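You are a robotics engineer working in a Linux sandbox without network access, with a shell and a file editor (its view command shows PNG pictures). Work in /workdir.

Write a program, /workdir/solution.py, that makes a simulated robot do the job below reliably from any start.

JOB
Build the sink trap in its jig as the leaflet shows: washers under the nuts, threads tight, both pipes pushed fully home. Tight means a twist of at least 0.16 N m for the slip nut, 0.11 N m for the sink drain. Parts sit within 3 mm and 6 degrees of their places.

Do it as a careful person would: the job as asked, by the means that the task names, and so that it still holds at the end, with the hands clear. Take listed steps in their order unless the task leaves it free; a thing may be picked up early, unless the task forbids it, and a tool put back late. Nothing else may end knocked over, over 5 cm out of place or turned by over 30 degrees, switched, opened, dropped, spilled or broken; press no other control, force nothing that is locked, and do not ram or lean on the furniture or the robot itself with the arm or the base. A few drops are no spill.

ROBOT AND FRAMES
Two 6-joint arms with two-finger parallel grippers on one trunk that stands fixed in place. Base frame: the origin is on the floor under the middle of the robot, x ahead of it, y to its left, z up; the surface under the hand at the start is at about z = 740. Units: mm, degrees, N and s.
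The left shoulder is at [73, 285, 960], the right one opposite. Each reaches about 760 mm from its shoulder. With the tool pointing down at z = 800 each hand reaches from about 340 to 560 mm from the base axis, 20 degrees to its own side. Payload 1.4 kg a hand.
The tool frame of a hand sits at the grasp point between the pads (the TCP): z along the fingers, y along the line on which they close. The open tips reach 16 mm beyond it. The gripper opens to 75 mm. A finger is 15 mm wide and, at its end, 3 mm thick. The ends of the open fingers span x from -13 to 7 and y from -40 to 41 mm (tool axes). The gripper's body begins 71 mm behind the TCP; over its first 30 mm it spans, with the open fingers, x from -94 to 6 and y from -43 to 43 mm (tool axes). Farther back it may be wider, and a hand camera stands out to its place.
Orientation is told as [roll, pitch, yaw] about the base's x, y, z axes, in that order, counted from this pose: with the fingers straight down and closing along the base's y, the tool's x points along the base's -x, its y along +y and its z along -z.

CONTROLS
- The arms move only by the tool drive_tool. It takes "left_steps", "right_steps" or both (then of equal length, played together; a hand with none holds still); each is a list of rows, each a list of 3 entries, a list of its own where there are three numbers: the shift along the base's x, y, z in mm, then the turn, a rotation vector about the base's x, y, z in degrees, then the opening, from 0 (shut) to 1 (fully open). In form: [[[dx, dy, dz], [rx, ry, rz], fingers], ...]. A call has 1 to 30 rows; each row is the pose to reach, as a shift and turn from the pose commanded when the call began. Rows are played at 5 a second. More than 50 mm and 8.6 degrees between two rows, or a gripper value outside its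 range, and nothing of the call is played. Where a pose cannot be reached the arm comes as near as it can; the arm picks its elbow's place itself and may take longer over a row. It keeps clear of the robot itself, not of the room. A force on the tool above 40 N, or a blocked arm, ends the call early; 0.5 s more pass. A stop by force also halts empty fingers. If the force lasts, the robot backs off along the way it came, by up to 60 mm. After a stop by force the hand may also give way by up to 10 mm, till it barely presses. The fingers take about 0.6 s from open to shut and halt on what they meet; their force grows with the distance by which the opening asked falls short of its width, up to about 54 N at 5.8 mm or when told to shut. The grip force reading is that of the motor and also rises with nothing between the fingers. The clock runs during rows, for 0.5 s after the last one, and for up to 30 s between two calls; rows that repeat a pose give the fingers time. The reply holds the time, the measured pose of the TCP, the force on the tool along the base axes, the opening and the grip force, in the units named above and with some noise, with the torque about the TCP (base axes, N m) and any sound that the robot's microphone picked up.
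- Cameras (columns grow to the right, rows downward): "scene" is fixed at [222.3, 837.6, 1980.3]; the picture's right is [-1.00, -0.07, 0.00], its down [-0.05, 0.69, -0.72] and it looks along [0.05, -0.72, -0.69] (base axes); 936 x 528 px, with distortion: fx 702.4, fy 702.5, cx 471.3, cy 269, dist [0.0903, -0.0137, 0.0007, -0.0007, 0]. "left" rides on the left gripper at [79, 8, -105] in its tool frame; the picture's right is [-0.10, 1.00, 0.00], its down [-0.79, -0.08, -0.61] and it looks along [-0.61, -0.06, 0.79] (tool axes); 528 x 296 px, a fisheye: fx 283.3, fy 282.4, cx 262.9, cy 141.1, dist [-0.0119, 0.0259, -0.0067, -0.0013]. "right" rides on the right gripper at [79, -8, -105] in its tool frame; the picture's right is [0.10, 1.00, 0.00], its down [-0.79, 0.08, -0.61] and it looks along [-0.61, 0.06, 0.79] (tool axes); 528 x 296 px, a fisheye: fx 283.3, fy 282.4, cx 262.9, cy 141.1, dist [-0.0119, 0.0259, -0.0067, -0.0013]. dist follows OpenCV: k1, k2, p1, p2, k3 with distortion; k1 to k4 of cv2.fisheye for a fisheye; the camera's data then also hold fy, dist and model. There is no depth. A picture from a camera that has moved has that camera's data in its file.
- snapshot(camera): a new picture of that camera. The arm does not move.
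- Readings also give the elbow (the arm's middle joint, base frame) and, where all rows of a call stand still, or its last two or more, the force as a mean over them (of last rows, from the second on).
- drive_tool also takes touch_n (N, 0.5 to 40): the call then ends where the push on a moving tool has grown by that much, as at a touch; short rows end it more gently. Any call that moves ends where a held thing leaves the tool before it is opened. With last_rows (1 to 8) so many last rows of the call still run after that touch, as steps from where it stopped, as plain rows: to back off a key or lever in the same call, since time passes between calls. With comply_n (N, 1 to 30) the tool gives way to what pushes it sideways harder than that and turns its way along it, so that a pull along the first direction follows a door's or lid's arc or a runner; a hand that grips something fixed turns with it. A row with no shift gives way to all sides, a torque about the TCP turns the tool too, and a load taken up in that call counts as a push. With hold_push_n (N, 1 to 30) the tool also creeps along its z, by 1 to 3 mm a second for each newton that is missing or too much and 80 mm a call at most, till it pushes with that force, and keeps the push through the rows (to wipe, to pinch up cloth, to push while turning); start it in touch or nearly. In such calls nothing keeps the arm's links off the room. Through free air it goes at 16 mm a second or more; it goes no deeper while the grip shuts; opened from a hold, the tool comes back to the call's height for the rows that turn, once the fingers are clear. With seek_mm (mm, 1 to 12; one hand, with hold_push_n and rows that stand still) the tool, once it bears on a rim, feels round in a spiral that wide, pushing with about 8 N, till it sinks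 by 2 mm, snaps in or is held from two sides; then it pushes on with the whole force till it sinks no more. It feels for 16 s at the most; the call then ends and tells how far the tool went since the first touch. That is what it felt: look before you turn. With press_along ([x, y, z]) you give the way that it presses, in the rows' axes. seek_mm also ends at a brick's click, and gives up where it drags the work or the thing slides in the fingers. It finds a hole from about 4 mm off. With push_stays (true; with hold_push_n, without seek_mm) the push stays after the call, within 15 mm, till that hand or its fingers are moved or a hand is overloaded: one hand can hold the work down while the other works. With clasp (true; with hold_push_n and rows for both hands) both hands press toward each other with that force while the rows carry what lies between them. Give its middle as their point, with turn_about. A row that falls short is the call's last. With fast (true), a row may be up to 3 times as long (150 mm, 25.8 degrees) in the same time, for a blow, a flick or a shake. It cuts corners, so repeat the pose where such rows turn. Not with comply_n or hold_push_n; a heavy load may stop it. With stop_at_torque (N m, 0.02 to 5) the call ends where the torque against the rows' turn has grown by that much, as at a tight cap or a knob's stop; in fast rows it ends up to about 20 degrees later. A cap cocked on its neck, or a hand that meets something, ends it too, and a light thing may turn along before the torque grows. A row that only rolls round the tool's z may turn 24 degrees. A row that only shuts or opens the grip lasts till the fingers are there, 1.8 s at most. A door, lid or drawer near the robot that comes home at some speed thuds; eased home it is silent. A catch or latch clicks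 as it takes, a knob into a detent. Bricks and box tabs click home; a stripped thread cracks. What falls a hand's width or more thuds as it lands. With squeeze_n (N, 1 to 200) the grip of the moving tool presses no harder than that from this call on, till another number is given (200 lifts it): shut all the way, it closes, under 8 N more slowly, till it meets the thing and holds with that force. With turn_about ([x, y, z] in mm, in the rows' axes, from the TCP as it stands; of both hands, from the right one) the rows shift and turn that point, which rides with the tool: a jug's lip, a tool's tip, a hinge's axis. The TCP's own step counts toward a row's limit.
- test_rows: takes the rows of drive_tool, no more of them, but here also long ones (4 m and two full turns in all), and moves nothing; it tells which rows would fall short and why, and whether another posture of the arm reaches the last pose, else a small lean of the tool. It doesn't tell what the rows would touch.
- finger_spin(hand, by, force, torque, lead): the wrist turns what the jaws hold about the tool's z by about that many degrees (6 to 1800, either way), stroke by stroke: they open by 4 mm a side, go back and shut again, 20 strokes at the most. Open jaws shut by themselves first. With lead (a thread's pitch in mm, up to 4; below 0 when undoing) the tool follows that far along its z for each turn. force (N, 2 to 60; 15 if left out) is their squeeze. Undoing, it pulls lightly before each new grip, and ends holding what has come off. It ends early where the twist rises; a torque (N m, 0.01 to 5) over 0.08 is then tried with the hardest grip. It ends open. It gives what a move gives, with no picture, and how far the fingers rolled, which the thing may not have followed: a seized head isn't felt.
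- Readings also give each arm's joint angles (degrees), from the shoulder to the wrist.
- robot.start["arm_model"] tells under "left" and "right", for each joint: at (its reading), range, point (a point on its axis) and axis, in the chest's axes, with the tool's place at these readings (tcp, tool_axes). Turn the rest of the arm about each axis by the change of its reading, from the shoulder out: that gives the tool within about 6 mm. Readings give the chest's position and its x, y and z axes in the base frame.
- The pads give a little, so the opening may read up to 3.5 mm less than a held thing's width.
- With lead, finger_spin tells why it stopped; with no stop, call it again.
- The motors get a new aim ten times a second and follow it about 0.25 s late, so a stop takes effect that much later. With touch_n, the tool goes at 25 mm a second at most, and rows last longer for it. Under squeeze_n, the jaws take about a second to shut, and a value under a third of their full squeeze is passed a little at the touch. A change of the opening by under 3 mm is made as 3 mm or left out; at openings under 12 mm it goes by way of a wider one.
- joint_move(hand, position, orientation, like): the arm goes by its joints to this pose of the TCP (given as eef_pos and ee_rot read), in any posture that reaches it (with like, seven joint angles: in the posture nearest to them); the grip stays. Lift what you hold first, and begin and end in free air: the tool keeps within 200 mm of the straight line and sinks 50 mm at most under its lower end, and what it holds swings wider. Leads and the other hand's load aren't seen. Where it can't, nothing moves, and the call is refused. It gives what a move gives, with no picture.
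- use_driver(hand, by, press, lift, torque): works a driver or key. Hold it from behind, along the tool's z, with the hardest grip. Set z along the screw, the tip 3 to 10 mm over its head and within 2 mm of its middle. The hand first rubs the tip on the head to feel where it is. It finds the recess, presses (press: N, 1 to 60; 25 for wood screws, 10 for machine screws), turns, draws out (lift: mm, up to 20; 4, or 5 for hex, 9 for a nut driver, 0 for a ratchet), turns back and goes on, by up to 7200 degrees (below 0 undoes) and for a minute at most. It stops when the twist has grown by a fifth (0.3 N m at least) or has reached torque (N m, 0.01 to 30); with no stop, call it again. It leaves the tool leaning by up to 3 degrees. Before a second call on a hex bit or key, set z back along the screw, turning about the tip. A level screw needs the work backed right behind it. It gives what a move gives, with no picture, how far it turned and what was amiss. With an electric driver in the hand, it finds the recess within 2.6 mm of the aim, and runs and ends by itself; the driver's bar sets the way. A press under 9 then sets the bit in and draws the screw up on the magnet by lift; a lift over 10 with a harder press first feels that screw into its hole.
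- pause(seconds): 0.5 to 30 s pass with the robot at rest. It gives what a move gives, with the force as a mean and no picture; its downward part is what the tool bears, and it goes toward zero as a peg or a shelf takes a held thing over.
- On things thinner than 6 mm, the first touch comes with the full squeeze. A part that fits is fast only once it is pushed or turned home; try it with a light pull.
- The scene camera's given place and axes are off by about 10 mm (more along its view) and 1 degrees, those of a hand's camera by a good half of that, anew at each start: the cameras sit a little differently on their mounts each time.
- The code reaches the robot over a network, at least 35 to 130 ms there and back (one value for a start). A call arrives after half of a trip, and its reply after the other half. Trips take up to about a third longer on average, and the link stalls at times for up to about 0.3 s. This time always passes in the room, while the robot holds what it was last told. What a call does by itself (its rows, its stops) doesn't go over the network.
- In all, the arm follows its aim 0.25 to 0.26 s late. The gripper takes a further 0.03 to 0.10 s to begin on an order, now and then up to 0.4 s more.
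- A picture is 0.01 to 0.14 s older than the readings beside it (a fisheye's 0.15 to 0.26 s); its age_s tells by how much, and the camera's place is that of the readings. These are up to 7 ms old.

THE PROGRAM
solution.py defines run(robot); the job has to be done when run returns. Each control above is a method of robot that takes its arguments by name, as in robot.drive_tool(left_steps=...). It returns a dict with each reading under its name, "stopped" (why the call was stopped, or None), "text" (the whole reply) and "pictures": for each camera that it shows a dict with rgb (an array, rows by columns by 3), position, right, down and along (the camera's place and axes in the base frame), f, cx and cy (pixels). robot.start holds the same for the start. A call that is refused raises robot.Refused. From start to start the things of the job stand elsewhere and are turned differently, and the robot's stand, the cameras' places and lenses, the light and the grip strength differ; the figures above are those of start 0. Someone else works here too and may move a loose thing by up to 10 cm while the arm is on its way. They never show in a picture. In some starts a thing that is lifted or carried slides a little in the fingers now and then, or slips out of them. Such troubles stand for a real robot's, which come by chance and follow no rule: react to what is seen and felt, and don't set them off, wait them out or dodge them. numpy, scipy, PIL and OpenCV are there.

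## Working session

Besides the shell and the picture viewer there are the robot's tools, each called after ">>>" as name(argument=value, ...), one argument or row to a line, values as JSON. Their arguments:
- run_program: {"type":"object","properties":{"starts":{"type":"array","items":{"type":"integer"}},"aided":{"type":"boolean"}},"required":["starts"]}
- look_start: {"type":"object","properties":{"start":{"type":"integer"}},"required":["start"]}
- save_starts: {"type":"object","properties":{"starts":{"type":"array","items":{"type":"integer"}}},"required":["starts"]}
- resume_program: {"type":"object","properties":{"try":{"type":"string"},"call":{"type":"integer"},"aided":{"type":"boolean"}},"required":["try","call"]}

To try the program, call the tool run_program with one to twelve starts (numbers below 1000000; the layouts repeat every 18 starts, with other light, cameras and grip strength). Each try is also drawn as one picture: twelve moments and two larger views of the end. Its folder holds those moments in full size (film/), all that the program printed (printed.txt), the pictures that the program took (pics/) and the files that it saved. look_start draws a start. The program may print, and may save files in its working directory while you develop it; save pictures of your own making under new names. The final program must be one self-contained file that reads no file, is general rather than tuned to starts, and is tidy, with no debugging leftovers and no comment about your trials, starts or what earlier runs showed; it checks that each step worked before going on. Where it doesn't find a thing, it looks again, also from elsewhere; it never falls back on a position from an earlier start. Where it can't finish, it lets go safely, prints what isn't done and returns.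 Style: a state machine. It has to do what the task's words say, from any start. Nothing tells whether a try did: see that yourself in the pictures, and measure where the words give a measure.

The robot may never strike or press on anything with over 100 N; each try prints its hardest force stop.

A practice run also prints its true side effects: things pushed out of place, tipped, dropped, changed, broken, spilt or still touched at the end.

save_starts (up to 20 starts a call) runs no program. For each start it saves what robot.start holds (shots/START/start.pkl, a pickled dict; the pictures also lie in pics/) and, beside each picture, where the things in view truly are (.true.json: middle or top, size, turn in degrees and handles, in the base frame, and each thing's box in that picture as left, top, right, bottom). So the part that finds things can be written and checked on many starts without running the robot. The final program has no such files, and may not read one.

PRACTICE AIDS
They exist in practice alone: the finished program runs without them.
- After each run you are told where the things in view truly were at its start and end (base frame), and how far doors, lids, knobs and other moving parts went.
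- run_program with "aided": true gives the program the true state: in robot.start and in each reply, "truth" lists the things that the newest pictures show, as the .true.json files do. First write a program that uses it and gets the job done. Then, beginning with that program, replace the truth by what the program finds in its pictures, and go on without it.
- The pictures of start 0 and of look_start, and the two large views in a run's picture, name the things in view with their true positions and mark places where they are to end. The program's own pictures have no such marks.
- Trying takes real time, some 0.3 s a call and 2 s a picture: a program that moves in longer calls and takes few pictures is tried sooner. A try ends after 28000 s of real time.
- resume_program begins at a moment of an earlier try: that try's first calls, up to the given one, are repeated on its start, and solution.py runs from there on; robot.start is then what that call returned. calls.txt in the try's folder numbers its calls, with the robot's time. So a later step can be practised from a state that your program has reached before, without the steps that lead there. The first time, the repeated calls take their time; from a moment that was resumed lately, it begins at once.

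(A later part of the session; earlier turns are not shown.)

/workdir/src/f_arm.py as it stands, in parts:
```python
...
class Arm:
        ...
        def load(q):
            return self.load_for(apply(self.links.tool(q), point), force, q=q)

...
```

```bash
cd /workdir/src; sed -n 1,135p i_find.py; sed -n 55,68p g_models.py
```

```text
# ---------------------------------------------------------------- finding things

TABLE_END, TABLE_FRONT = 594.0, 336.0  # how far the table reaches from the jig: to either side, and toward the robot


class Thing:
    """Something on the table. tilts are the turns about its x in which it can come to rest, the usual one first."""

    def __init__(self, name, shape, colour=CHROME, tilts=(0,), is_round=True, pose=None):
        self.name, self.shape, self.colour, self.tilts, self.is_round, self.pose = name, shape, colour, tilts, is_round, pose

    @property
    def middle(self):
        return apply(self.pose, self.shape.middle)

    @property
    def is_soft(self):
        return self.colour in (BLUE, RED)

    def resting(self, tilt):
        """Its pose when it rests with this tilt, its middle over the origin."""
        T = rot_x(tilt) @ shift(-self.shape.middle)
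        return shift(0, 0, -apply(T, self.shape.surface(1.5))[:, 2].min()) @ T

    def distance(self, P):
        return self.shape.distance(apply(inv(self.pose), P))


def evidence(picture, colour):
    """For each pixel, how much it speaks for (up to 1) or against (down to -1) a thing of this colour."""
    votes = np.array([-1, -1, -1, -1, -1, -1, 0], np.float32)
    votes[NEUTRAL] = 0 if colour == BLUE else -1
    votes[NEUTRAL if colour in (WHITE, CHROME) else colour] = 1
    if colour == WHITE:  # white bleeds into its darker surroundings
        return cv2.erode(votes[picture.kind], np.ones((3, 3), np.uint8))
    return votes[picture.kind]


def stencil(xy, cell, half, sure=slice(None)):
    """Weights on a square grid that add up to 1 over the sure points and to -1 over a band round all of them."""
    def covered(points):
        mask = np.zeros((2 * half + 1, 2 * half + 1), np.uint8)
        i = np.clip(np.round(points / cell).astype(int) + half, 0, 2 * half)
        mask[i[:, 1], i[:, 0]] = 1
        return cv2.morphologyEx(mask, cv2.MORPH_CLOSE, np.ones((3, 3), np.uint8))

    whole, band = covered(xy), cv2.getStructuringElement(cv2.MORPH_ELLIPSE, (7, 7))
    outside, inside = cv2.dilate(whole, band) - whole, covered(xy[sure]) * (1 - 0.6 * cv2.erode(whole, band))
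    return (inside / inside.sum() - outside / outside.sum()).astype(np.float32)


def seen_from_above(P):
    """Which of a surface's points are uppermost."""
    cells = np.round((P[:, :2] - P[:, :2].min(0)) / 2.5).astype(int)
    top = np.full(cells.max(0) + 1, -np.inf)
    np.maximum.at(top, tuple(cells.T), P[:, 2])
    return P[:, 2] > top[tuple(cells.T)] - 2


def shine(picture, shape, T):
    """How much lighter than the table the lighter parts of a thing are; this tells white plastic from chrome."""
    P = shape.surface(3.0)
    uv = picture.project(apply(T, P[~shape.hides(P, inv(T)[:3, 3])]))
    uv, green = uv[picture.shows(uv)], picture.rgb[..., 1] + np.float32(4)
    if len(uv) < 10 or not np.any(picture.kind == TABLE):
        return 0.55
    return float(np.log(np.percentile(sample(green, uv[None]), 80) / np.median(green[picture.kind == TABLE])))


class TopView:
    """Where the pictures show a colour, seen from above on one level."""
    CELL = 3.0

    def __init__(self, pictures, colour, jig, height, depth):
        self.turn = rot_z(heading(jig[:3, 0]))
        self.points = apply(jig, plane_grid(np.arange(-TABLE_END, TABLE_END, self.CELL), np.arange(-TABLE_FRONT, depth, self.CELL), height))
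        votes, weights = 0.0, 1e-3
        for picture in pictures:
            uv, ray = picture.pixels(self.points), self.points - picture.pose[:3, 3]
            trust = np.array([1, 1, 1, 0.1, 1, 1, 0], np.float32)[picture.kind]
            weight = sample(trust, uv) * (1e5 * ray[..., 2] / np.linalg.norm(ray, axis=-1) ** 3) ** 2
            votes, weights = votes + weight * sample(evidence(picture, colour), uv), weights + weight
        self.map = (votes / weights).astype(np.float32)

    def erase(self, thing, margin):
        near = np.linalg.norm(self.points - thing.middle, axis=-1) < thing.shape.radius + margin
        self.map[near] = np.where(thing.distance(self.points[near]) < margin, -1, self.map[near])

    def best_places(self, weights_at, yaws, count, apart):
        """The best (score, pose) pairs for a pattern whose weights are given for each yaw."""
        scores = np.array([cv2.filter2D(self.map, -1, weights_at(yaw), borderType=cv2.BORDER_REPLICATE) for yaw in yaws])
        best, places = scores.max(0), []
        for _ in range(count):
            i = np.unravel_index(np.argmax(best), best.shape)
            places.append((best[i] / 2, shift(*self.points[i][:2], TABLE_Z) @ self.turn @ rot_z(yaws[np.argmax(scores[:, i[0], i[1]])])))
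            best[np.linalg.norm(self.points - self.points[i], axis=-1) < apart] = -2
        return places

    def places_for(self, thing, tilt, count):
        rest = thing.resting(tilt)
        P, half = apply(rest, thing.shape.surface(1.5)), int(thing.shape.radius / self.CELL) + 4
        lopsided = not thing.is_round or tilt % 180
        yaws = np.arange(0, 360, 6 if thing.shape.radius > 40 else 30) if lopsided else [0]
        places = self.best_places(lambda yaw: stencil(apply(rot_z(yaw), P)[:, :2], self.CELL, half), yaws, count, 30)
        return [T @ rest for score, T in places if score > 0.12]


def find_leaflet(pictures, jig):
    """The pose of the leaflet's lower edge."""
    view = TopView(pictures, NEUTRAL, jig, 0, 380)
    grid = view.CELL * plane_grid(np.arange(-85, 86), np.arange(-55, 56), 0)

    def weights_at(yaw):
        x, y, _ = np.moveaxis(apply(rot_z(-yaw), grid), -1, 0)
        inside = (np.abs(x) < 220) & (y > 0) & (y < 40)
        outside = (np.abs(x) < 240) & (np.abs(y) < 30) & ~inside
        return (inside / inside.sum() - outside / outside.sum()).astype(np.float32)

    score, pose = view.best_places(weights_at, np.arange(-30, 31, 2), 1, 0)[0]
    return pose if score > 0.5 else None


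def in_camera(picture, things):
    return [(thing.shape, inv(picture.pose) @ thing.pose) for thing in things]


def silhouette_match(picture, thing, T, others, reach):
    """Slide a thing's silhouette, at pose T in the camera's frame, by up to `reach` mm onto its colour.

    Returns the match (up to 1), the share of the silhouette that could be judged, and the pose.
    """
    cell = np.clip(thing.shape.radius / 35, 1.0, 2.5)
    middle = apply(T, thing.shape.middle)
FLANGE = turned_shape([(17.6, 0), (29, 0), (29, 8.8), (25.5, 13), (21.5, 16), (17.6, 16)], [0, 1, 2, 5])
WASHER = turned_shape([(16.5, 0), (18.1, 0), (19, 9.8), (16.5, 9.8)], [0, 1, 2, 3], BLUE)
GASKET = turned_shape([(10.6, 0), (13, 0), (13, 7.3), (16, 7.3), (16, 9.8), (10.6, 9.8)], [0, 1, 3, 4, 5], RED)
STRAINER = turned_shape([(0, 0), (16.5, 0), (16.5, 12), (21, 12), (21, 13.5), (3, 13.5), (3, 21), (6.3, 21), (6.3, 31.5),
                         (4.3, 33.5), (0, 33.5)], [1, 4, 7, 9])
BOARD = Shape([Box((-110, -67.5, 0), (110, 67.5, 14)), Lines(*[rectangle(-110, 110, -67.5, 67.5, z) for z in (0, 14)])],
              (0, 0, 7), 130, 1.5)
PEG_TOPS = np.array([(x, -35, 22.0) for x in (-75, -5, 65)])
PEGS = Shape([(Turned([(0, 14), (r, 14), (r, top), (0, top)], []), shift(x, y, 0))
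              for x, y, r, top in ((-75, -35, 17, 22), (-5, -35, 17, 22), (65, -35, 14, 22), (65, -35, 9, 25), (-75, 30, 13, 34))],
             (0, 0, 20), 110)
LEAFLET = Shape([(Box((-225, 0, 0), (225, 150, 340)), rot_x(-30))], (0, 150, 110), 300, 3.0)
LEAFLET_FACE = apply(rot_x(-33), [(-222, 0, 0), (222, 0, 0), (222, 0, 340), (-222, 0, 340)])
JIG_LABELS = [np.array(rectangle(s * 17, s * 64, -56, -35, 10)[:4], float) for s in (-1, 1)]
```

```bash
cd /workdir/src; cat j_space.py; cat ../dev/t17.py
```

```text
# ---------------------------------------------------------------- keeping clear of things

FAR, ROOMY = 40.0, 22.0
LEVERS = np.radians([650.0, 600.0, 450.0, 260.0, 200.0, 110.0])  # mm that the hand moves for a degree of each joint
LINK_BALLS = {1: [(0, 0, 80, 42), (0, 0, 140, 40), (0, 0, 200, 40), (0, 0, 264, 46)],
              2: [(-45, 0, 55, 40), (-60, 0, 105, 36), (-60, 0, 150, 36), (-60, 0, 195, 36), (-60, 0, 245, 46)],
              3: [(0, 0, 37, 40), (0, 0, 74, 46)]}
TRUNK = Thing('trunk', Shape([Box((-90, -440, 805), (168, 440, 905)), Box((-110, -65, 890), (20, 65, 1600))], (0, 0, 900), 700, 5.0),
              pose=IDENTITY)


def moved_balls(T, balls):
    balls = np.asarray(balls, float)
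    P = apply(T, balls[:, :3])
    return np.concatenate([P, np.broadcast_to(balls[:, 3:], P.shape[:-1] + (1,))], -1)


def load_balls(thing, hold):
    """Balls that cover a thing held at pose `hold` in the tool's frame."""
    P = thing.shape.surface(14.0 if thing.shape.radius > 40 else 10.0)
    return moved_balls(hold, np.hstack([P, np.ones((len(P), 1))]))


def tool_balls(arm, opening=None):
    """Balls, in the tool's frame, that cover the hand and what it holds now."""
    balls = hand_balls(arm.side, arm.opening if opening is None else opening)
    return balls if arm.held is None else np.vstack([balls, load_balls(arm.held, arm.hold)])


def arm_balls(arm, q, on_tool):
    """The balls of the links, then those on the tool, in the base frame, for true joint angles q."""
    F = arm.links.frames(q)
    return np.concatenate([moved_balls(F[k], balls) for k, balls in LINK_BALLS.items()] + [moved_balls(F[-1], on_tool)], -2)


def ball_thing(balls):
    middle = balls[:, :3].mean(0)
    radius = np.max(np.linalg.norm(balls[:, :3] - middle, axis=1) + balls[:, 3])
    return Thing('arm', Shape([Balls(balls)], middle, radius, 2.0), pose=IDENTITY)


def ball_things(balls):
    """An arm's balls as two obstacles: its links and its hand."""
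    return [ball_thing(group) for group in np.split(balls, [sum(map(len, LINK_BALLS.values()))])]


def gaps_to_each(balls, things):
    """The least distance, up to FAR, from each set of balls to the table and to each of the things."""
    P, r = balls[..., :3], balls[..., 3]
    each = [np.min(P[..., 2] - TABLE_Z - r, -1)]
    for thing in things:
        gap, near = np.full(r.shape, FAR), np.linalg.norm(P - thing.middle, axis=-1) - r < thing.shape.radius + FAR
        if near.any():
            gap[near] = thing.distance(P[near]) - r[near]
        each.append(gap.min(-1))
    return np.minimum(each, FAR)


def gaps(balls, things):
    return gaps_to_each(balls, things).min(0)


def ball_gap(some, others):
    some, others = some.reshape(-1, 4), others.reshape(-1, 4)
    return (cdist(some[:, :3], others[:, :3]) - some[:, 3:] - others[:, 3]).min()


def travel(a, b):
    """A measure, in mm, of the way between two sets of joint angles."""
    return np.linalg.norm((np.asarray(b) - a) * LEVERS, axis=-1)


def cheapest_route(start, moves, is_goal, effort=2500):
    """Best-first search that tests a move only once it looks best. Returns the moves' details, or None.

    moves(state) yields (cost, estimate of the rest, next state, test); test() gives None or (further cost, detail).
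    """
    order = itertools.count()
    heap, reached = [(0.0, next(order), 0.0, start, None, [])], set()
    while heap and effort > 0:
        estimate, _, cost, state, test, route = heapq.heappop(heap)
        if state in reached:
            continue
        if test is not None:
            effort -= 1
            result = test()
            if result is not None:
                heapq.heappush(heap, (estimate + result[0], next(order), cost + result[0], state, None, route + [result[1]]))
        elif is_goal(state):
            return route
        else:
            reached.add(state)
            for step, rest, following, test in moves(state):
                heapq.heappush(heap, (cost + step + rest, next(order), cost + step, following, test, route))
    return None


def find_path(arm, start, goal, on_tool, things, room, slope, chance, peril=None):
    """Joint angles to pass through from start to goal, keeping `room` from all things.

    From those that are nearer than that at one of the ends, the way has to draw off at least at this slope.
    With peril(joint angles), the way is to be low in that as well as short.
    """
    ends = np.array([start, goal])
    tight = gaps_to_each(arm_balls(arm, ends, on_tool), things) - 1.5
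    tools = arm.links.tool(ends)
    retreats = ((30, 0), (60, 0), (0, 50), (40, 40), (110, 0), (80, 60), (170, 50))
    backed = [shift(0, 0, up) @ tools @ shift(0, 0, -back) for up, back in retreats]
    if peril:
        between = arm.links.tool(np.linspace(start, goal, 8))
        lowest = np.min(moved_balls(between, on_tool) @ [0, 0, 1, -1.0], -1)
        backed += [shift(np.outer(TABLE_Z + height - lowest, UP)) @ between for height in (100, 125, 160, 220)]
    homes = [[q[0], *HOME[1:]] for q in ends] + [[q[0], -25, 90, *q[3:]] for q in ends]
    centres = np.vstack([ends, homes])
    scattered = centres[chance.integers(len(centres), size=60)] + chance.normal(size=(60, 6)) * [15, 15, 15, 20, 20, 30]
    vias = np.vstack([arm.links.joints(np.vstack(backed)), homes, scattered])
    vias = vias[joint_margin(vias) > 3]
    nodes = np.vstack([ends, vias[gaps(arm_balls(arm, vias, on_tool), things) > room]])

    def test(i, j):
        Q = np.linspace(nodes[i], nodes[j], int(travel(nodes[i], nodes[j]) / 12) + 2)
        needed = np.minimum(room, np.min(tight[..., None] + slope * travel(ends[:, None], Q), 1))
        return (0.0, nodes[j]) if np.all(gaps_to_each(arm_balls(arm, Q, on_tool), things) > needed) else None

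    def moves(i):
        weights = 0.3 + peril(np.linspace(nodes[i], nodes, 5)).mean(0) if peril else 1.0
        for j, (step, rest) in enumerate(zip(weights * travel(nodes[i], nodes), travel(nodes[1], nodes))):
            yield step + 40, rest, j, functools.partial(test, i, j)

    return cheapest_route(0, moves, lambda i: i == 1, 700 if peril else 300)


def outward(azimuth, tilt, roll=0.0):
    """Orientation of a tool that leans from straight down toward an azimuth."""
    return rot_z(azimuth) @ rot_y(-np.asarray(tilt, float)) @ TOOL_DOWN @ rot_z(roll)


def viewpoints(arm, target, near, far, dip, chance, count=2500):
    """True joint angles at which the camera sees a target `dip` degrees beyond the fingertips, and their ranges."""
    R = outward(heading(target - arm.links.base) + chance.uniform(-55, 55, count), chance.uniform(-25, 45, count),
                chance.uniform(-45, 45, count))
    ranges = chance.uniform(near, far, count)
    seen = apply(arm.seat @ rot_x(dip), ranges[:, None] * UP)
    Q = arm.links.joints(shift(target) @ R @ shift(-seen))
    usable = (joint_margin(Q) > 4) & (Q[:, 2] > STRETCHED)
    return Q[usable], ranges[usable]
from ck import *
ims=[]
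for s in range(180,192):
    d='/workdir/runs/077_start%d'%s; job,_=restore(glob.glob(d+'/ck_*_take_stock.pkl')[0]); b=job.bench
    if b.leaflet.pose is None: print(s,None); continue
    L=inv(b.jig.pose)@b.leaflet.pose; print(s,L[:2,3].round(),'%.1f'%heading(L[:3,0]),len(b.calibrated_pictures()),end=' | ')
    if s in (180,183,186,190):
        C=apply(b.leaflet.pose,[(-210,0,0),(210,0,0)])
        for c in C:
            ps=[p for p in b.calibrated_pictures() if p.shows(p.pixels(c+20*BALL_POINTS)).all()]
            if not ps: continue
            p=min(ps,key=lambda p:norm(p.pose[:3,3]-c)); F=apply(b.leaflet.pose,LEAFLET_FACE)
            pts=np.vstack([np.linspace(F[i],F[(i+1)%4],60) for i in range(4)])
            im=draw(p,[(p.pixels(pts),(255,0,0))],2,box=(p.pixels(c),150,130)); ims.append(im[...,::-1])
cv2.imwrite('v.png',grid(ims,4))
```

```bash
cd /workdir/src; sed -n 1,395p m_bench.py
```

```text
# ---------------------------------------------------------------- the bench: what stands where, and getting about

BALL_POINTS = np.vstack([np.eye(3), -np.eye(3)])
PARKED = HOME + [-30.0, 0, 0, 0, 0, 0]
CLUTTER = Thing('whatever may lie on the table', Shape([Box((-2000, -2000, -700), (2000, 2000, 65))], (0, 0, 0), 3000),
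                pose=shift(0, 0, TABLE_Z))


class Bench:
    def __init__(self, robot):
        self.arms = []
        self.arms += [Arm(robot, 'left', self.arms), Arm(robot, 'right', self.arms)]
        self.chance = np.random.default_rng(0)
        self.jig = Thing('jig', JIG, BROWN, is_round=False)
        self.leaflet = Thing('leaflet', LEAFLET)
        self.board = Thing('peg board', BOARD, WOOD, is_round=False)
        self.pegs = Thing('pegs', PEGS)
        self.parts = make_parts(self.jig)
        self.bare_spots = np.zeros((0, 3))
        self.sightings, self.pictures, self.shunned = [], [], []

    def things(self, *without):
        """All that stands on the table at a known place."""
        without += tuple(arm.held for arm in self.arms)
        return [thing for thing in [self.jig, self.leaflet, self.board, self.pegs] + self.parts
                if thing.pose is not None and thing not in without]

    def part(self, shape):
        return next(part for part in self.parts if part.shape is shape)

    def holder(self, part):
        return next((arm for arm in self.arms if arm.held is part), None)

    def loose_parts(self):
        return [part for part in self.parts if part in self.things() and not part.fitted]

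    def due(self):
        """The first part of the leaflet that is not done."""
        return next((part for part in self.parts if not part.done), None)

    def is_on_site(self, part):
        """Whether a loose part lies where the trap is to stand, or right beside that."""
        site = apply(self.jig.pose, plane_grid(np.arange(-78, 79, 6.0), np.arange(-32, 53, 6.0), 25).reshape(-1, 3))
        return part.distance(site).min() < 30

    def neighbours(self, part):
        """The other loose parts near a part or near the jig, the nearest first."""
        apart = {other: min(norm(other.middle - part.middle) - part.shape.radius, norm(other.middle - self.jig.middle) - 80)
                 for other in self.loose_parts() if other is not part}
        return sorted((other for other in apart if apart[other] < other.shape.radius + 70), key=apart.get)

    def obstacles(self, arm, *without, as_parked=False):
        """What an arm has to keep clear of; as_parked takes the other arm to be out of the way if its hand is empty."""
        other = arm.other
        if as_parked and other.held is None:
            return self.things(*without) + [TRUNK] + self.parked_arm(other)
        return self.things(*without) + [TRUNK] + ball_things(arm_balls(other, other.joints(), tool_balls(other)))

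    @functools.lru_cache(maxsize=None)
    def parked_arm(self, arm):
        return ball_things(arm_balls(arm, PARKED, hand_balls(arm.side, FULL_OPENING)))

    @functools.lru_cache(maxsize=None)
    def meeting_places(self, arm, count=30000):
        """Poses of the tool, between the two arms, in which it could hold out a part, with their costs."""
        tools = shift(self.chance.uniform([280, -200, 860], [540, 200, 1100], (count, 3)))
        tools[:, :3, :3] = Rotation.from_quat(self.chance.normal(size=(count, 4))).as_matrix()
        costs = posture_cost(arm.links.joints(tools), 10)
        usable = np.flatnonzero(costs < 28)[:2500]
        return tools[usable], costs[usable] + 10 * (self.peril(tools[usable, :3, 3]) - 1)

    def free_spots(self, part, aside, count=8):
        """Places on the bare table, spread out and near the robot, where a part could be put down."""
        spots, others = self.bare_spots, self.things(part)
        room = np.min([other.distance(spots + 8 * UP) - (70 if other is self.jig else 35) for other in others + [TRUNK]], 0)
        ranges = np.array([np.linalg.norm((spots - arm.links.base)[:, :2], axis=1) for arm in self.arms])
        costs = np.where(room > part.shape.radius, np.abs(ranges - 420).min(0) + (0.2 if aside else 1) * ranges.max(0), np.inf)
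        chosen = []
        while len(chosen) < count and np.isfinite(costs).any():
            chosen.append(spots[np.argmin(costs)])
            costs[np.linalg.norm(spots - chosen[-1], axis=1) < 75] = np.inf
        return chosen

    def peril(self, points):
        """How bad it would be to drop something at these points: the higher, and the nearer the table's edge, the worse."""
        x, y, height = np.moveaxis(apply(inv(self.jig.pose), points), -1, 0)
        return np.abs(height) / 150 * (1 + np.maximum(220 - np.minimum(TABLE_END - np.abs(x), TABLE_FRONT + y), 0) / 60)

    def righting(self):
        """By how many degrees the trap has to be tipped, along and across the jig, to stand upright.

        The wall arm is then a trifle high, since the flange hangs low on it.
        """
        bend = self.parts[0]
        return np.degrees((bend.goal() @ rot_y(-0.25) - bend.pose)[:3, 2] @ self.jig.pose[:3, :2])

    def room(self, arm, q, as_parked=False):
        return gaps(arm_balls(arm, q, tool_balls(arm)), self.obstacles(arm, as_parked=as_parked) + [CLUTTER])

    def distaste(self, arm, Q):
        """A cost for postures like those in which this arm has just had trouble."""
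        return sum(50 * np.exp(-np.linalg.norm(Q - q, axis=-1) / 20) for hand, q in self.shunned if hand is arm)

    # -- moving

    def go(self, arm, q):
        """Take an arm through free air to true joint angles."""
        def peril(Q):
            return self.peril(apply(arm.links.tool(Q) @ arm.hold, [arm.held.shape.middle])[..., 0, :])

        arm.drift = np.zeros(6)
        for clutter, room, slope in (([CLUTTER], 30, 0.2), ([CLUTTER], ROOMY, 0.12), ([], ROOMY, 0.1), ([], 18, 0.04), ([], 15, 0.0)):
            path = find_path(arm, arm.joints(), q, tool_balls(arm), self.obstacles(arm) + clutter, room, slope, self.chance,
                             arm.held and peril)
            if path is not None:
                break
        else:
            raise Trouble('there is no free way for the %s arm' % arm.name)
        note('path', arm, path, room, slope)
        for via in path:
            self.get_in_step(arm)
            before = arm.q
            if arm.follow(arm.eased(arm.q, arm.readings_for(via)), rest=int(via is path[-1])):
                raise Trouble('the %s arm was stopped on its way' % arm.name)
        arm.learn_lag(np.abs(arm.q - before) > 3)
        self.get_in_step(arm)

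    def get_in_step(self, arm):
        if not arm.in_step and gaps(arm_balls(arm, arm.joints(), tool_balls(arm)), self.obstacles(arm)) > 12:
            arm.jump(arm.q)

    def park(self, arm):
        if arm.held is None and travel(arm.joints(), PARKED) > 60:
            self.go(arm, PARKED)

    # -- looking

    def look(self, arm):
        picture = arm.look()
        self.label(picture)
        return picture

    def screens(self, arm, *without):
        """What may hide things from an arm's camera."""
        other, camera = arm.other, (arm.tool() @ arm.seat)[:3, 3]
        hand = moved_balls(other.tool(), hand_balls(other.side, other.opening)) + [0, 0, 0, 3.0]
        things = self.things(self.leaflet, self.pegs, *without) + [ball_thing(hand)]
        return [thing for thing in things if norm(thing.middle - camera) < thing.shape.radius + 260]

    def label(self, picture):
        """Class a picture's pixels by colour, leaving out the white of the leaflet, the jig's labels and the robot."""
        picture.hues = colours(picture)
        picture.kind = picture.hues.copy()
        into, other = inv(picture.pose), picture.arm.other
        for thing, faces in ((self.jig, JIG_LABELS), (self.leaflet, [LEAFLET_FACE])):
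            for face in faces if thing.pose is not None else ():
                picture.paint(picture.kind, apply(into @ thing.pose, face), UNKNOWN)
        balls = moved_balls(into, arm_balls(other, other.true_joints(picture.other_q), hand_balls(other.side, FULL_OPENING)))
        for ball in balls[balls[:, 2] > 2 * balls[:, 3]]:
            radius = 1.15 * picture.focal[0] * ball[3] / norm(ball[:3])
            cv2.circle(picture.kind, np.round(picture.project(ball[:3])).astype(int), int(radius) + 2, UNKNOWN, -1)

    def recalibrate(self):
        self.jig.pose = calibrate(self.arms, self.sightings, self.jig.pose)
        for picture in self.pictures:
            picture.place()

    def best_view(self, arm, Q, costs, target):
        """The cheapest of the viewpoints that has room and a free line of sight, with its cost."""
        for batch in np.array_split(np.argsort(costs), len(costs) // 40 + 1):
            for i in batch[self.room(arm, Q[batch], True) > ROOMY + 8] if len(batch) else ():
                eye = (arm.links.tool(Q[i]) @ arm.seat)[:3, 3]
                sight = np.linspace(target + 35 * unit(eye - target), eye, 40)
                if all(thing.distance(sight).min() > 9 for thing in self.things() if norm(thing.middle - target) > 30):
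                    return costs[i], arm, Q[i]
        return np.inf, arm, None

    def aim_at(self, target, seen=(), near=170.0, square_to=(0, 0, 0)):
        """Bring a camera close to a point, away from the camera places `seen`. Returns its arm, or None."""
        options = []
        for arm in self.arms:
            Q, ranges = viewpoints(arm, target, near, near + 280, 8, self.chance)
            sides = unit((arm.links.tool(Q) @ arm.seat)[:, :3, 3] - target)
            costs = ranges + 0.1 * travel(arm.q, Q) + 150 * np.maximum(0.6 - sides[:, 2], 0) + 300 * np.abs(sides @ square_to)
            for eye in seen:
                costs += 500 * np.maximum(0.55 - np.linalg.norm(sides - unit(eye - target), axis=1), 0)
            options.append(self.best_view(arm, Q, costs, target) if arm.held is None else (np.inf, arm, None))
        _, arm, q = min(options, key=lambda option: option[0])
        if q is None:
            return None
        self.park(arm.other)
        self.go(arm, q)
        return arm

    def look_at(self, target, times, known=(), near=170.0):
        """Take close pictures of a point, from other sides than the known ones, till there are so many."""
        taken = []
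        for _ in range(times - len(known)):
            arm = self.aim_at(target, [picture.pose[:3, 3] for picture in [*known, *taken]], near)
            if arm:
                taken.append(self.look(arm))
        return taken

    def sweep(self, look, offset=0.0):
        """Swing each arm over the table, high up. Returns the pictures taken on the way."""
        pictures = []
        for arm in self.arms:
            self.park(arm.other)
            for k, azimuth in enumerate(np.arange(-40 if arm.side < 0 else -100, 61, 20) + offset):
                q = np.array([azimuth, -16, 112, 62, 90, 0.0] if k % 2 else [azimuth, 0, 103, 84, 90, 0.0])
                if self.room(arm, q) > ROOMY + 5:
                    self.go(arm, q)
                    pictures.append(look(arm))
        return pictures

    # -- the jig and the arms' calibration

    def find_jig(self):
        for arm in self.arms:
            if seat_camera(arm, [p for p in self.pictures if p.arm is arm]) < 0.7:
                raise Trouble('the %s camera does not show its own fingers' % arm.name)
        for picture in self.pictures:
            picture.place()
        found = [(*search_jig(picture), picture) for picture in self.pictures]
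        support, sighting, picture = max(found, key=lambda one: one[0])
        if support < 0.62:
            raise Trouble('the jig was not found')
        self.jig.pose = picture.pose @ sighting.T
        self.sightings = [sighting for support, sighting, picture in found
                          if support > 0.62 and norm((picture.pose @ sighting.T - self.jig.pose)[:3, 3]) < 90]
        self.recalibrate()
        for picture in self.pictures:
            self.label(picture)
        self.leaflet.pose = find_leaflet(self.calibrated_pictures(), self.jig.pose)

    def calibrated_pictures(self):
        return [p for p in self.pictures if any(sighting.arm is p.arm for sighting in self.sightings)]

    def study_jig(self, arm, count=7):
        """Look at the jig in postures that differ as much as they can, to learn how the arm stands."""
        self.park(arm.other)
        target = self.jig.middle
        Q, ranges = viewpoints(arm, target, 230, 640, 14, self.chance, 8000)
        for _ in range(count if len(Q) else 0):
            used = [sighting.q for sighting in self.sightings if sighting.arm is arm] + [arm.q]
            novelty = cdist(Q, used, 'euclidean', w=np.repeat([2.25, 1.0], 3)).min(1)
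            q = self.best_view(arm, Q, 0.25 * ranges - novelty, target)[2]
            if q is None:
                break
            self.go(arm, q)
            picture = self.look(arm)
            self.pictures.append(picture)
            T = inv(picture.pose) @ self.jig.pose
            outline = Outline(picture, JIG, T, spacing=5)
            guesses = [(U, ((8, 6, 4), (3, 2))) for U in slid(outline, T, 40 if len(used) < 4 else 15, 2)] if outline.count > 30 else []
            support, sighting = sight_jig(picture, guesses)
            if support < 0.62:
                support, sighting = search_jig(picture)
            if support > 0.62:
                self.sightings.append(sighting)
                self.jig.pose = calibrate(self.arms, self.sightings, self.jig.pose)

    # -- the parts

    def find_board(self, pictures):
        """Find the peg board, whose pegs face the same way as the jig's labels."""
        self.identify([self.board], pictures)
        if self.board.pose is not None:
            self.pegs.pose = self.board.pose @ rot_z(0 if self.board.pose[:3, 0] @ self.jig.pose[:3, 0] > 0 else 180)

    def note_bare_table(self, pictures):
        view = TopView(pictures, TABLE, self.jig.pose, 0, 150)
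        bare = cv2.erode((view.map > 0).astype(np.uint8), np.ones((31, 31), np.uint8), borderValue=0) > 0
        self.bare_spots = view.points[::7, ::7][bare[::7, ::7]]

    def level_for(self, thing, point):
        """The height over the table at which a thing would rest at this point: on a peg, the board or the jig's plate."""
        bases = [(self.pegs, 22.0)] * thing.is_soft + [(self.board, 14.0), (self.jig, 10.1)]
        for base, height in bases:
            if base in self.things(thing) and base.distance(np.array([[point[0], point[1], TABLE_Z + height - 3]]))[0] < 0:
                return height
        return 0.0

    def top_view(self, pictures, colour):
        view = TopView(pictures, colour, self.jig.pose, 20 if colour in (BLUE, RED) else 15, 330)
        for thing in self.things(self.jig, self.board, self.pegs):
            view.erase(thing, 8)
        return view

    def judge(self, thing, guess, pictures, reach=20.0, least=0.25, thorough=True):
        """Fit a loose thing from a guess. Its score suffers if it would hover, or sink into something."""
        others = self.things(self.leaflet, thing)
        score, pose = locate(thing, guess, pictures, [other for other in others if other is not self.pegs], reach, least,
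                             self.chance if thorough else None)
        skin = apply(pose, thing.shape.surface(3.0))
        gap = gaps(np.hstack([skin, 0 * skin[:, :1]]), others)
        return score - 0.015 * max(abs(gap) - 5, 0), pose

    def grounded(self, thing, pose):
        """A fitted pose set right in tilt and height, as far as the thing evidently lies flat on something."""
        middle, up = apply(pose, thing.shape.middle), pose[2, :3]
        for peg in apply(self.pegs.pose, PEG_TOPS) if thing.is_soft and self.pegs.pose is not None else ():
            if norm((peg - middle)[:2]) < 16:
                return shift(peg)
        for tilt in thing.tilts:
            normal = rot_x(tilt)[2, :3]
            if thing.is_round:
                normal = apply(rot_z(heading(up) - heading(normal)), normal)
            if angle_between(up, normal) < 6:
                pose = about(middle, swing(pose[:3, :3] @ normal, UP)) @ pose
                break
        skin = apply(pose, thing.shape.surface(1.5))
        lowest = skin[skin[:, 2] < skin[:, 2].min() + 0.7].mean(0)
        drop = skin[:, 2].min() - TABLE_Z - self.level_for(thing, lowest)
        return shift(0, 0, -drop * (abs(drop) < 10)) @ pose

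    def polish(self, thing, score, pose, pictures):
        """Try to better a weak fit by starting again from poses near it."""
        for k in range(30):
            if score > 0.75:
                break
            jolt = nudge(self.chance.normal(size=6) * [4, 4, 3, 12, 12, 15] * self.chance.uniform(0.3, 1.3) * (k > 0))
            guess = about(apply(pose, thing.shape.middle), jolt) @ pose
            score, pose = max((score, pose), self.judge(thing, guess, pictures, 12.0, thorough=k % 8 == 0), key=lambda fitted: fitted[0])
        return score, pose

    def identify(self, wanted, pictures, least=0.45):
        """Set the poses of those wanted things that the pictures show; large ones have to score `least`."""
        views, found = {colour: self.top_view(pictures, colour) for colour in {thing.colour for thing in wanted}}, []
        for kind in {thing.shape: thing for thing in wanted}.values():
            for tilt in kind.tilts:
                for guess in views[kind.colour].places_for(kind, tilt, 2 if kind.shape.radius > 60 else 3 + len(wanted)):
                    guess = shift(0, 0, self.level_for(kind, apply(guess, kind.shape.middle))) @ guess
                    score, pose = self.judge(kind, guess, pictures, thorough=False)
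                    found.append((score - 0.04 * (tilt != kind.tilts[0]), pose, kind.shape))

        def is_vacant(pose, shape):
            return all(np.mean(part.distance(apply(pose, shape.surface(8.0))) < 6) < 0.25 for part in self.parts if part in self.things())

        tried = []
        for score, pose, shape in sorted(found, key=lambda one: -one[0]):
            thing = next((thing for thing in wanted if thing.shape is shape and thing.pose is None), None)
            if thing and score > 0.25 and tried.count(shape) < 4 and is_vacant(pose, shape):
                tried.append(shape)
                if shape.radius < 60:
                    score, pose = self.polish(thing, score, pose, pictures)
                if score > (0.52 if shape.radius < 60 else least):
                    thing.pose = self.grounded(thing, pose)

    def look_closer(self, pictures, times):
        """Take close pictures of whatever the pictures show that is not accounted for. Returns them."""
        view, taken = self.top_view(pictures, NEUTRAL), []
        disc = stencil(plane_grid(*[np.arange(-17, 18)] * 2, 0).reshape(-1, 3)[:, :2] * 0.9, view.CELL, 12)
        spots = [T[:3, 3] + 18 * UP for score, T in view.best_places(lambda yaw: disc, [0], 12, 42) if score > 0.22]
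        for spot in sorted(spots, key=lambda spot: -spot[1]):
            near = [p for p in taken if norm(p.pose[:3, 3] - spot) < 260 and p.shows(p.pixels(spot + 25 * BALL_POINTS)).all()]
            taken += self.look_at(spot, times, near)
        return self.without_trap(taken)

    def without_trap(self, pictures):
        """Blank out the white and chrome of what has been built so far."""
        skins = [apply(part.pose, part.shape.surface(8.0)) for part in self.parts if part.fitted]
        for picture in pictures if skins else ():
            covered, points = np.zeros_like(picture.kind), apply(inv(picture.pose), np.vstack(skins))
            for point in points[points[:, 2] > 30]:
                cv2.circle(covered, np.round(picture.project(point)).astype(int), int(9 * picture.focal[0] / norm(point)) + 2, 1, -1)
            picture.kind[(covered > 0) & (picture.kind == NEUTRAL)] = UNKNOWN
        return pictures

    def forget_moved(self, pictures):
        """Forget the places of loose things that the pictures show to have gone."""
        for thing in self.things(self.jig, self.leaflet, self.pegs, *[part for part in self.parts if part.fitted]):
            view = TopView(pictures, thing.colour, self.jig.pose, thing.middle[2] - TABLE_Z, 330)
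            near = np.linalg.norm(view.points - thing.middle, axis=-1) < thing.shape.radius
            under = view.map[near][thing.distance(view.points[near]) < (0 if thing is self.board else 4)]
            note('log', 'still there', thing.name, np.mean(under > -0.3))
            if thing is self.board and np.mean(under > -0.3) < 0.7:
                self.board.pose = self.pegs.pose = None
            elif thing is not self.board and np.mean(under > -0.3) < 0.15:
                thing.lose(thing.middle)

    def take_stock(self, pictures):
        """Find all the things whose places are not known, beginning with these pictures."""
        self.forget_moved(self.without_trap(pictures))
        if self.board.pose is None:
            self.find_board(pictures)
        self.identify([part for part in self.missing() if part.shape.radius > 60 or part.is_soft], pictures, 0.62)
        pictures = pictures + self.look_closer(pictures, 2)
        self.identify(self.missing(), pictures)
        self.note_bare_table(pictures)

    def missing(self):
        return [part for part in self.parts if part.pose is None]
```

```bash
cd /workdir; ls shots | head -40 | tr '\n' ' '; python - <<'E'
import json,glob
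f=glob.glob('/workdir/shots/1000/pics/*scene*.true.json')[0]
d=json.load(open(f))
for t in (d if isinstance(d,list) else d.get('things',d)): print(str(t)[:260])
E
ls runs/077_start180 | head -30; cat dev/ck.py | head -60
```

```text
0 1 10 1000 1001 1002 1003 1004 1005 11 12 13 14 15 16 17 18 19 2 20 21 22 23 28 29 3 4 5 500006 500007 500008 500009 500010 500011 6 7 8 9 {'name': 'trap bend', 'centre': [386.0, -90.0, 760.0], 'size': [123.0, 43.0, 130.0], 'yaw': -87.0, 'tilt': 87, 'foot_top_z': [734.0, 786.0], 'box': [466, 290, 519, 341]}
{'name': 'slip washer', 'centre': [483.0, -412.0, 767.0], 'size': [38.0, 38.0, 10.0], 'yaw': -88.0, 'tilt': 0, 'foot_top_z': [762.0, 772.0], 'box': [505, 206, 519, 218]}
{'name': 'slip washer', 'centre': [486.0, -481.0, 767.0], 'size': [38.0, 38.0, 10.0], 'yaw': -88.0, 'tilt': 0, 'foot_top_z': [762.0, 772.0], 'box': [515, 189, 529, 201]}
{'name': 'wall flange', 'centre': [413.0, 211.0, 748.0], 'size': [58.0, 58.0, 16.0], 'yaw': -86.0, 'tilt': 0, 'foot_top_z': [740.0, 756.0]}
{'name': 'tailpiece gasket', 'centre': [489.0, -551.0, 767.0], 'size': [32.0, 32.0, 10.0], 'yaw': -88.0, 'tilt': 0, 'foot_top_z': [762.0, 772.0], 'box': [526, 174, 537, 184]}
{'name': 'drain strainer', 'centre': [396.0, -471.0, 757.0], 'size': [42.0, 42.0, 34.0], 'yaw': 127.0, 'tilt': 0, 'foot_top_z': [740.0, 774.0], 'box': [543, 205, 557, 219]}
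{'name': 'slip nut', 'centre': [513.0, 128.0, 750.0], 'size': [52.0, 52.0, 20.0], 'yaw': -29.0, 'tilt': 0, 'foot_top_z': [740.0, 760.0]}
{'name': 'slip nut', 'centre': [588.0, 303.0, 750.0], 'size': [52.0, 52.0, 20.0], 'yaw': 65.0, 'tilt': 0, 'foot_top_z': [740.0, 760.0], 'box': [319, 397, 345, 423]}
{'name': 'chrome tailpiece', 'centre': [656.0, -520.0, 756.0], 'size': [32.0, 32.0, 85.0], 'yaw': 147.0, 'tilt': 90, 'foot_top_z': [738.0, 773.0], 'box': [459, 160, 490, 181]}
{'name': 'wall arm', 'centre': [465.0, -682.0, 756.0], 'size': [171.0, 32.0, 91.0], 'yaw': -17.0, 'tilt': 90, 'foot_top_z': [740.0, 772.0], 'box': [538, 134, 584, 180]}
{'name': 'sink drain', 'centre': [673.0, -34.0, 759.0], 'size': [58.0, 58.0, 39.0], 'yaw': -33.0, 'tilt': 0, 'foot_top_z': [740.0, 779.0], 'box': [367, 271, 391, 297]}
{'name': 'peg board', 'centre': [521.0, -485.0, 757.0], 'size': [220.0, 135.0, 34.0], 'yaw': -88.0, 'tilt': 0, 'foot_top_z': [740.0, 774.0], 'box': [474, 163, 548, 229]}
calls.txt
ck_0_survey.pkl
ck_1079_recover.pkl
ck_1080_examine.pkl
ck_1090_give_up.pkl
ck_1092_finish.pkl
ck_133_choose.pkl
ck_133_foresee.pkl
ck_133_handle.pkl
ck_133_plan.pkl
ck_149_handle.pkl
ck_149_plan.pkl
ck_171_bring.pkl
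ck_171_plan.pkl
ck_175_cradle.pkl
ck_195_examine.pkl
ck_200_choose.pkl
ck_200_handle.pkl
ck_200_plan.pkl
ck_216_bring.pkl
ck_216_plan.pkl
ck_220_drop_in.pkl
ck_244_examine.pkl
ck_248_choose.pkl
ck_248_handle.pkl
ck_248_plan.pkl
ck_263_bring.pkl
ck_263_plan.pkl
ck_264_recover.pkl
ck_265_plan.pkl
from core import *
import io,sys,core,traceback
SH={k:v for k,v in globals().items() if isinstance(v,Shape)}
class P(pickle.Pickler):
    def persistent_id(s,o):
        if o is s.robot: return 'robot'
        if isinstance(o,Shape): return next((k for k,v in SH.items() if v is o),None)
class Gone: pass
class U(pickle.Unpickler):
    def find_class(s,m,n):
        try: return super().find_class(m,n)
        except AttributeError: return Gone
    def persistent_load(s,k): return s.robot if k=='robot' else SH[k]
def save(o,robot,name):
    with open(name,'wb') as f: p=P(f); p.robot=robot; p.dump(o)
def restore(name,robot=None):
    with open(name,'rb') as f: u=U(f); u.robot=robot; return u.load()
class Proxy:
    def __init__(s,robot,n=0): s.r,s.n,s.start,s.Refused,s.last,s.truth=robot,n,robot.start,robot.Refused,robot.start,None
    def __getattr__(s,k):
        def f(**a):
            s.n+=1; r=getattr(s.r,k)(**a)
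            if k!='snapshot': s.last=r
            if r.get('truth'): s.truth=r['truth']
            if r.get('stopped'): log('STOPPED',k,r['stopped'])
            for key in r:
                if 'out of reach' in key: log('REACH',key,r[key])
                if 'sound' in key.lower() or 'heard' in key.lower(): log('SOUND',key,r[key])
            return r
        return f
R=[None]
def log(*a):
    with open('log.txt','a') as f: print('%d'%(R[0].n if R[0] else 0),*[round(float(x),2) if isinstance(x,(float,np.floating)) else x for x in a],file=f)
def desc(m):
    if m.kind=='pass': return 'pass>%s z%d'%(m.arm.name[0],apply(m.grip,PAD)[2])
    return '%s %s z%d t%d j3=%d o%d'%(m.kind,m.arm.name[0],apply(m.grip,PAD)[2],angle_between(m.tool[:3,2],-UP),m.arm.links.joints(m.tool)[2],m.opening-m.width)+' above'*bool(m.from_above)
def n_gauge(g,pic,outs,poses,x):
    log('#gauge',g.arm.name[0],' '.join('%s %.2f/%d'%(t.name.split()[-1],s,o.count) for (t,s),o in zip(g.support.items(),outs)),'drift',x[:6].round(1),*[w for t,v in zip(g.doubts,x[6:].reshape(-1,6)) for w in (t.name.split()[-1],v.round(1))])
    os.makedirs('g',exist_ok=True); c=copy.copy(pic); c.arm=None
    with open('g/%d.pkl'%(R[0].n if R[0] else 0),'wb') as f: pickle.dump((c,[(t.name,T) for t,T in zip(g.support,poses)]),f)
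    cv2.imwrite('g/%d.jpg'%(R[0].n if R[0] else 0),draw(pic,list(zip(outs,poses)),3,box=((263,120),300,230))[...,::-1])
def n_spotted(p,s,T,pic):
    log('  spotted',p.name,s,difference(p.pose@shift(p.shape.middle),T@shift(p.shape.middle)).round(1))
    os.makedirs('g',exist_ok=True); c=copy.copy(pic); c.arm=None; U=inv(pic.pose)@T
    with open('g/%d.pkl'%R[0].n,'wb') as f: pickle.dump((c,[('before',inv(pic.pose)@p.pose),(p.name,U)]),f)
    cv2.imwrite('g/%d.jpg'%R[0].n,draw(pic,[(Outline(pic,p.shape,U),U)],3,box=((263,120),300,230))[...,::-1])
NOTES.update(gauge=n_gauge,reached=lambda a,left,d:log('  reached',left,d.round(1)),closed=lambda a,w:log('  closed',a.opening,w,R[0].last[a.name+'_grip_force']),
    spotted=n_spotted,plan=lambda p,ms:log('PLAN',p.name,' | '.join(map(desc,ms)) if ms else None),log=log)
def checkpoint(job,state):
    keep=job.bench.pictures; job.bench.pictures=keep if state=='take_stock' else []
    save((job,state),R[0],'ck_%d_%s.pkl'%(R[0].n,state)); job.bench.pictures=keep
def begin(robot,ck=None):
    """ck: (try, call)"""
    if ck is None or 'time' not in robot.start or robot.start['time']==0:
        R[0]=Proxy(robot); job=Job(R[0]); return job,job.survey
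    R[0]=Proxy(robot,ck[1]); f=sorted(glob.glob('/workdir/runs/%s*/ck_%d_*.pkl'%ck),key=os.path.getmtime)[-1 if len(ck)<3 else ck[2]]
    job,state=restore(f,R[0]); refresh(job,robot); return job,getattr(job,state,None)
def machine(job,state,until=lambda job,state:False):
    while state:
        checkpoint(job,state.__name__); log('STATE',state.__name__,job.part.name if job.part else '','t=%.0f cpu=%.0f'%(R[0].last.get('time',0),time.process_time()))
```

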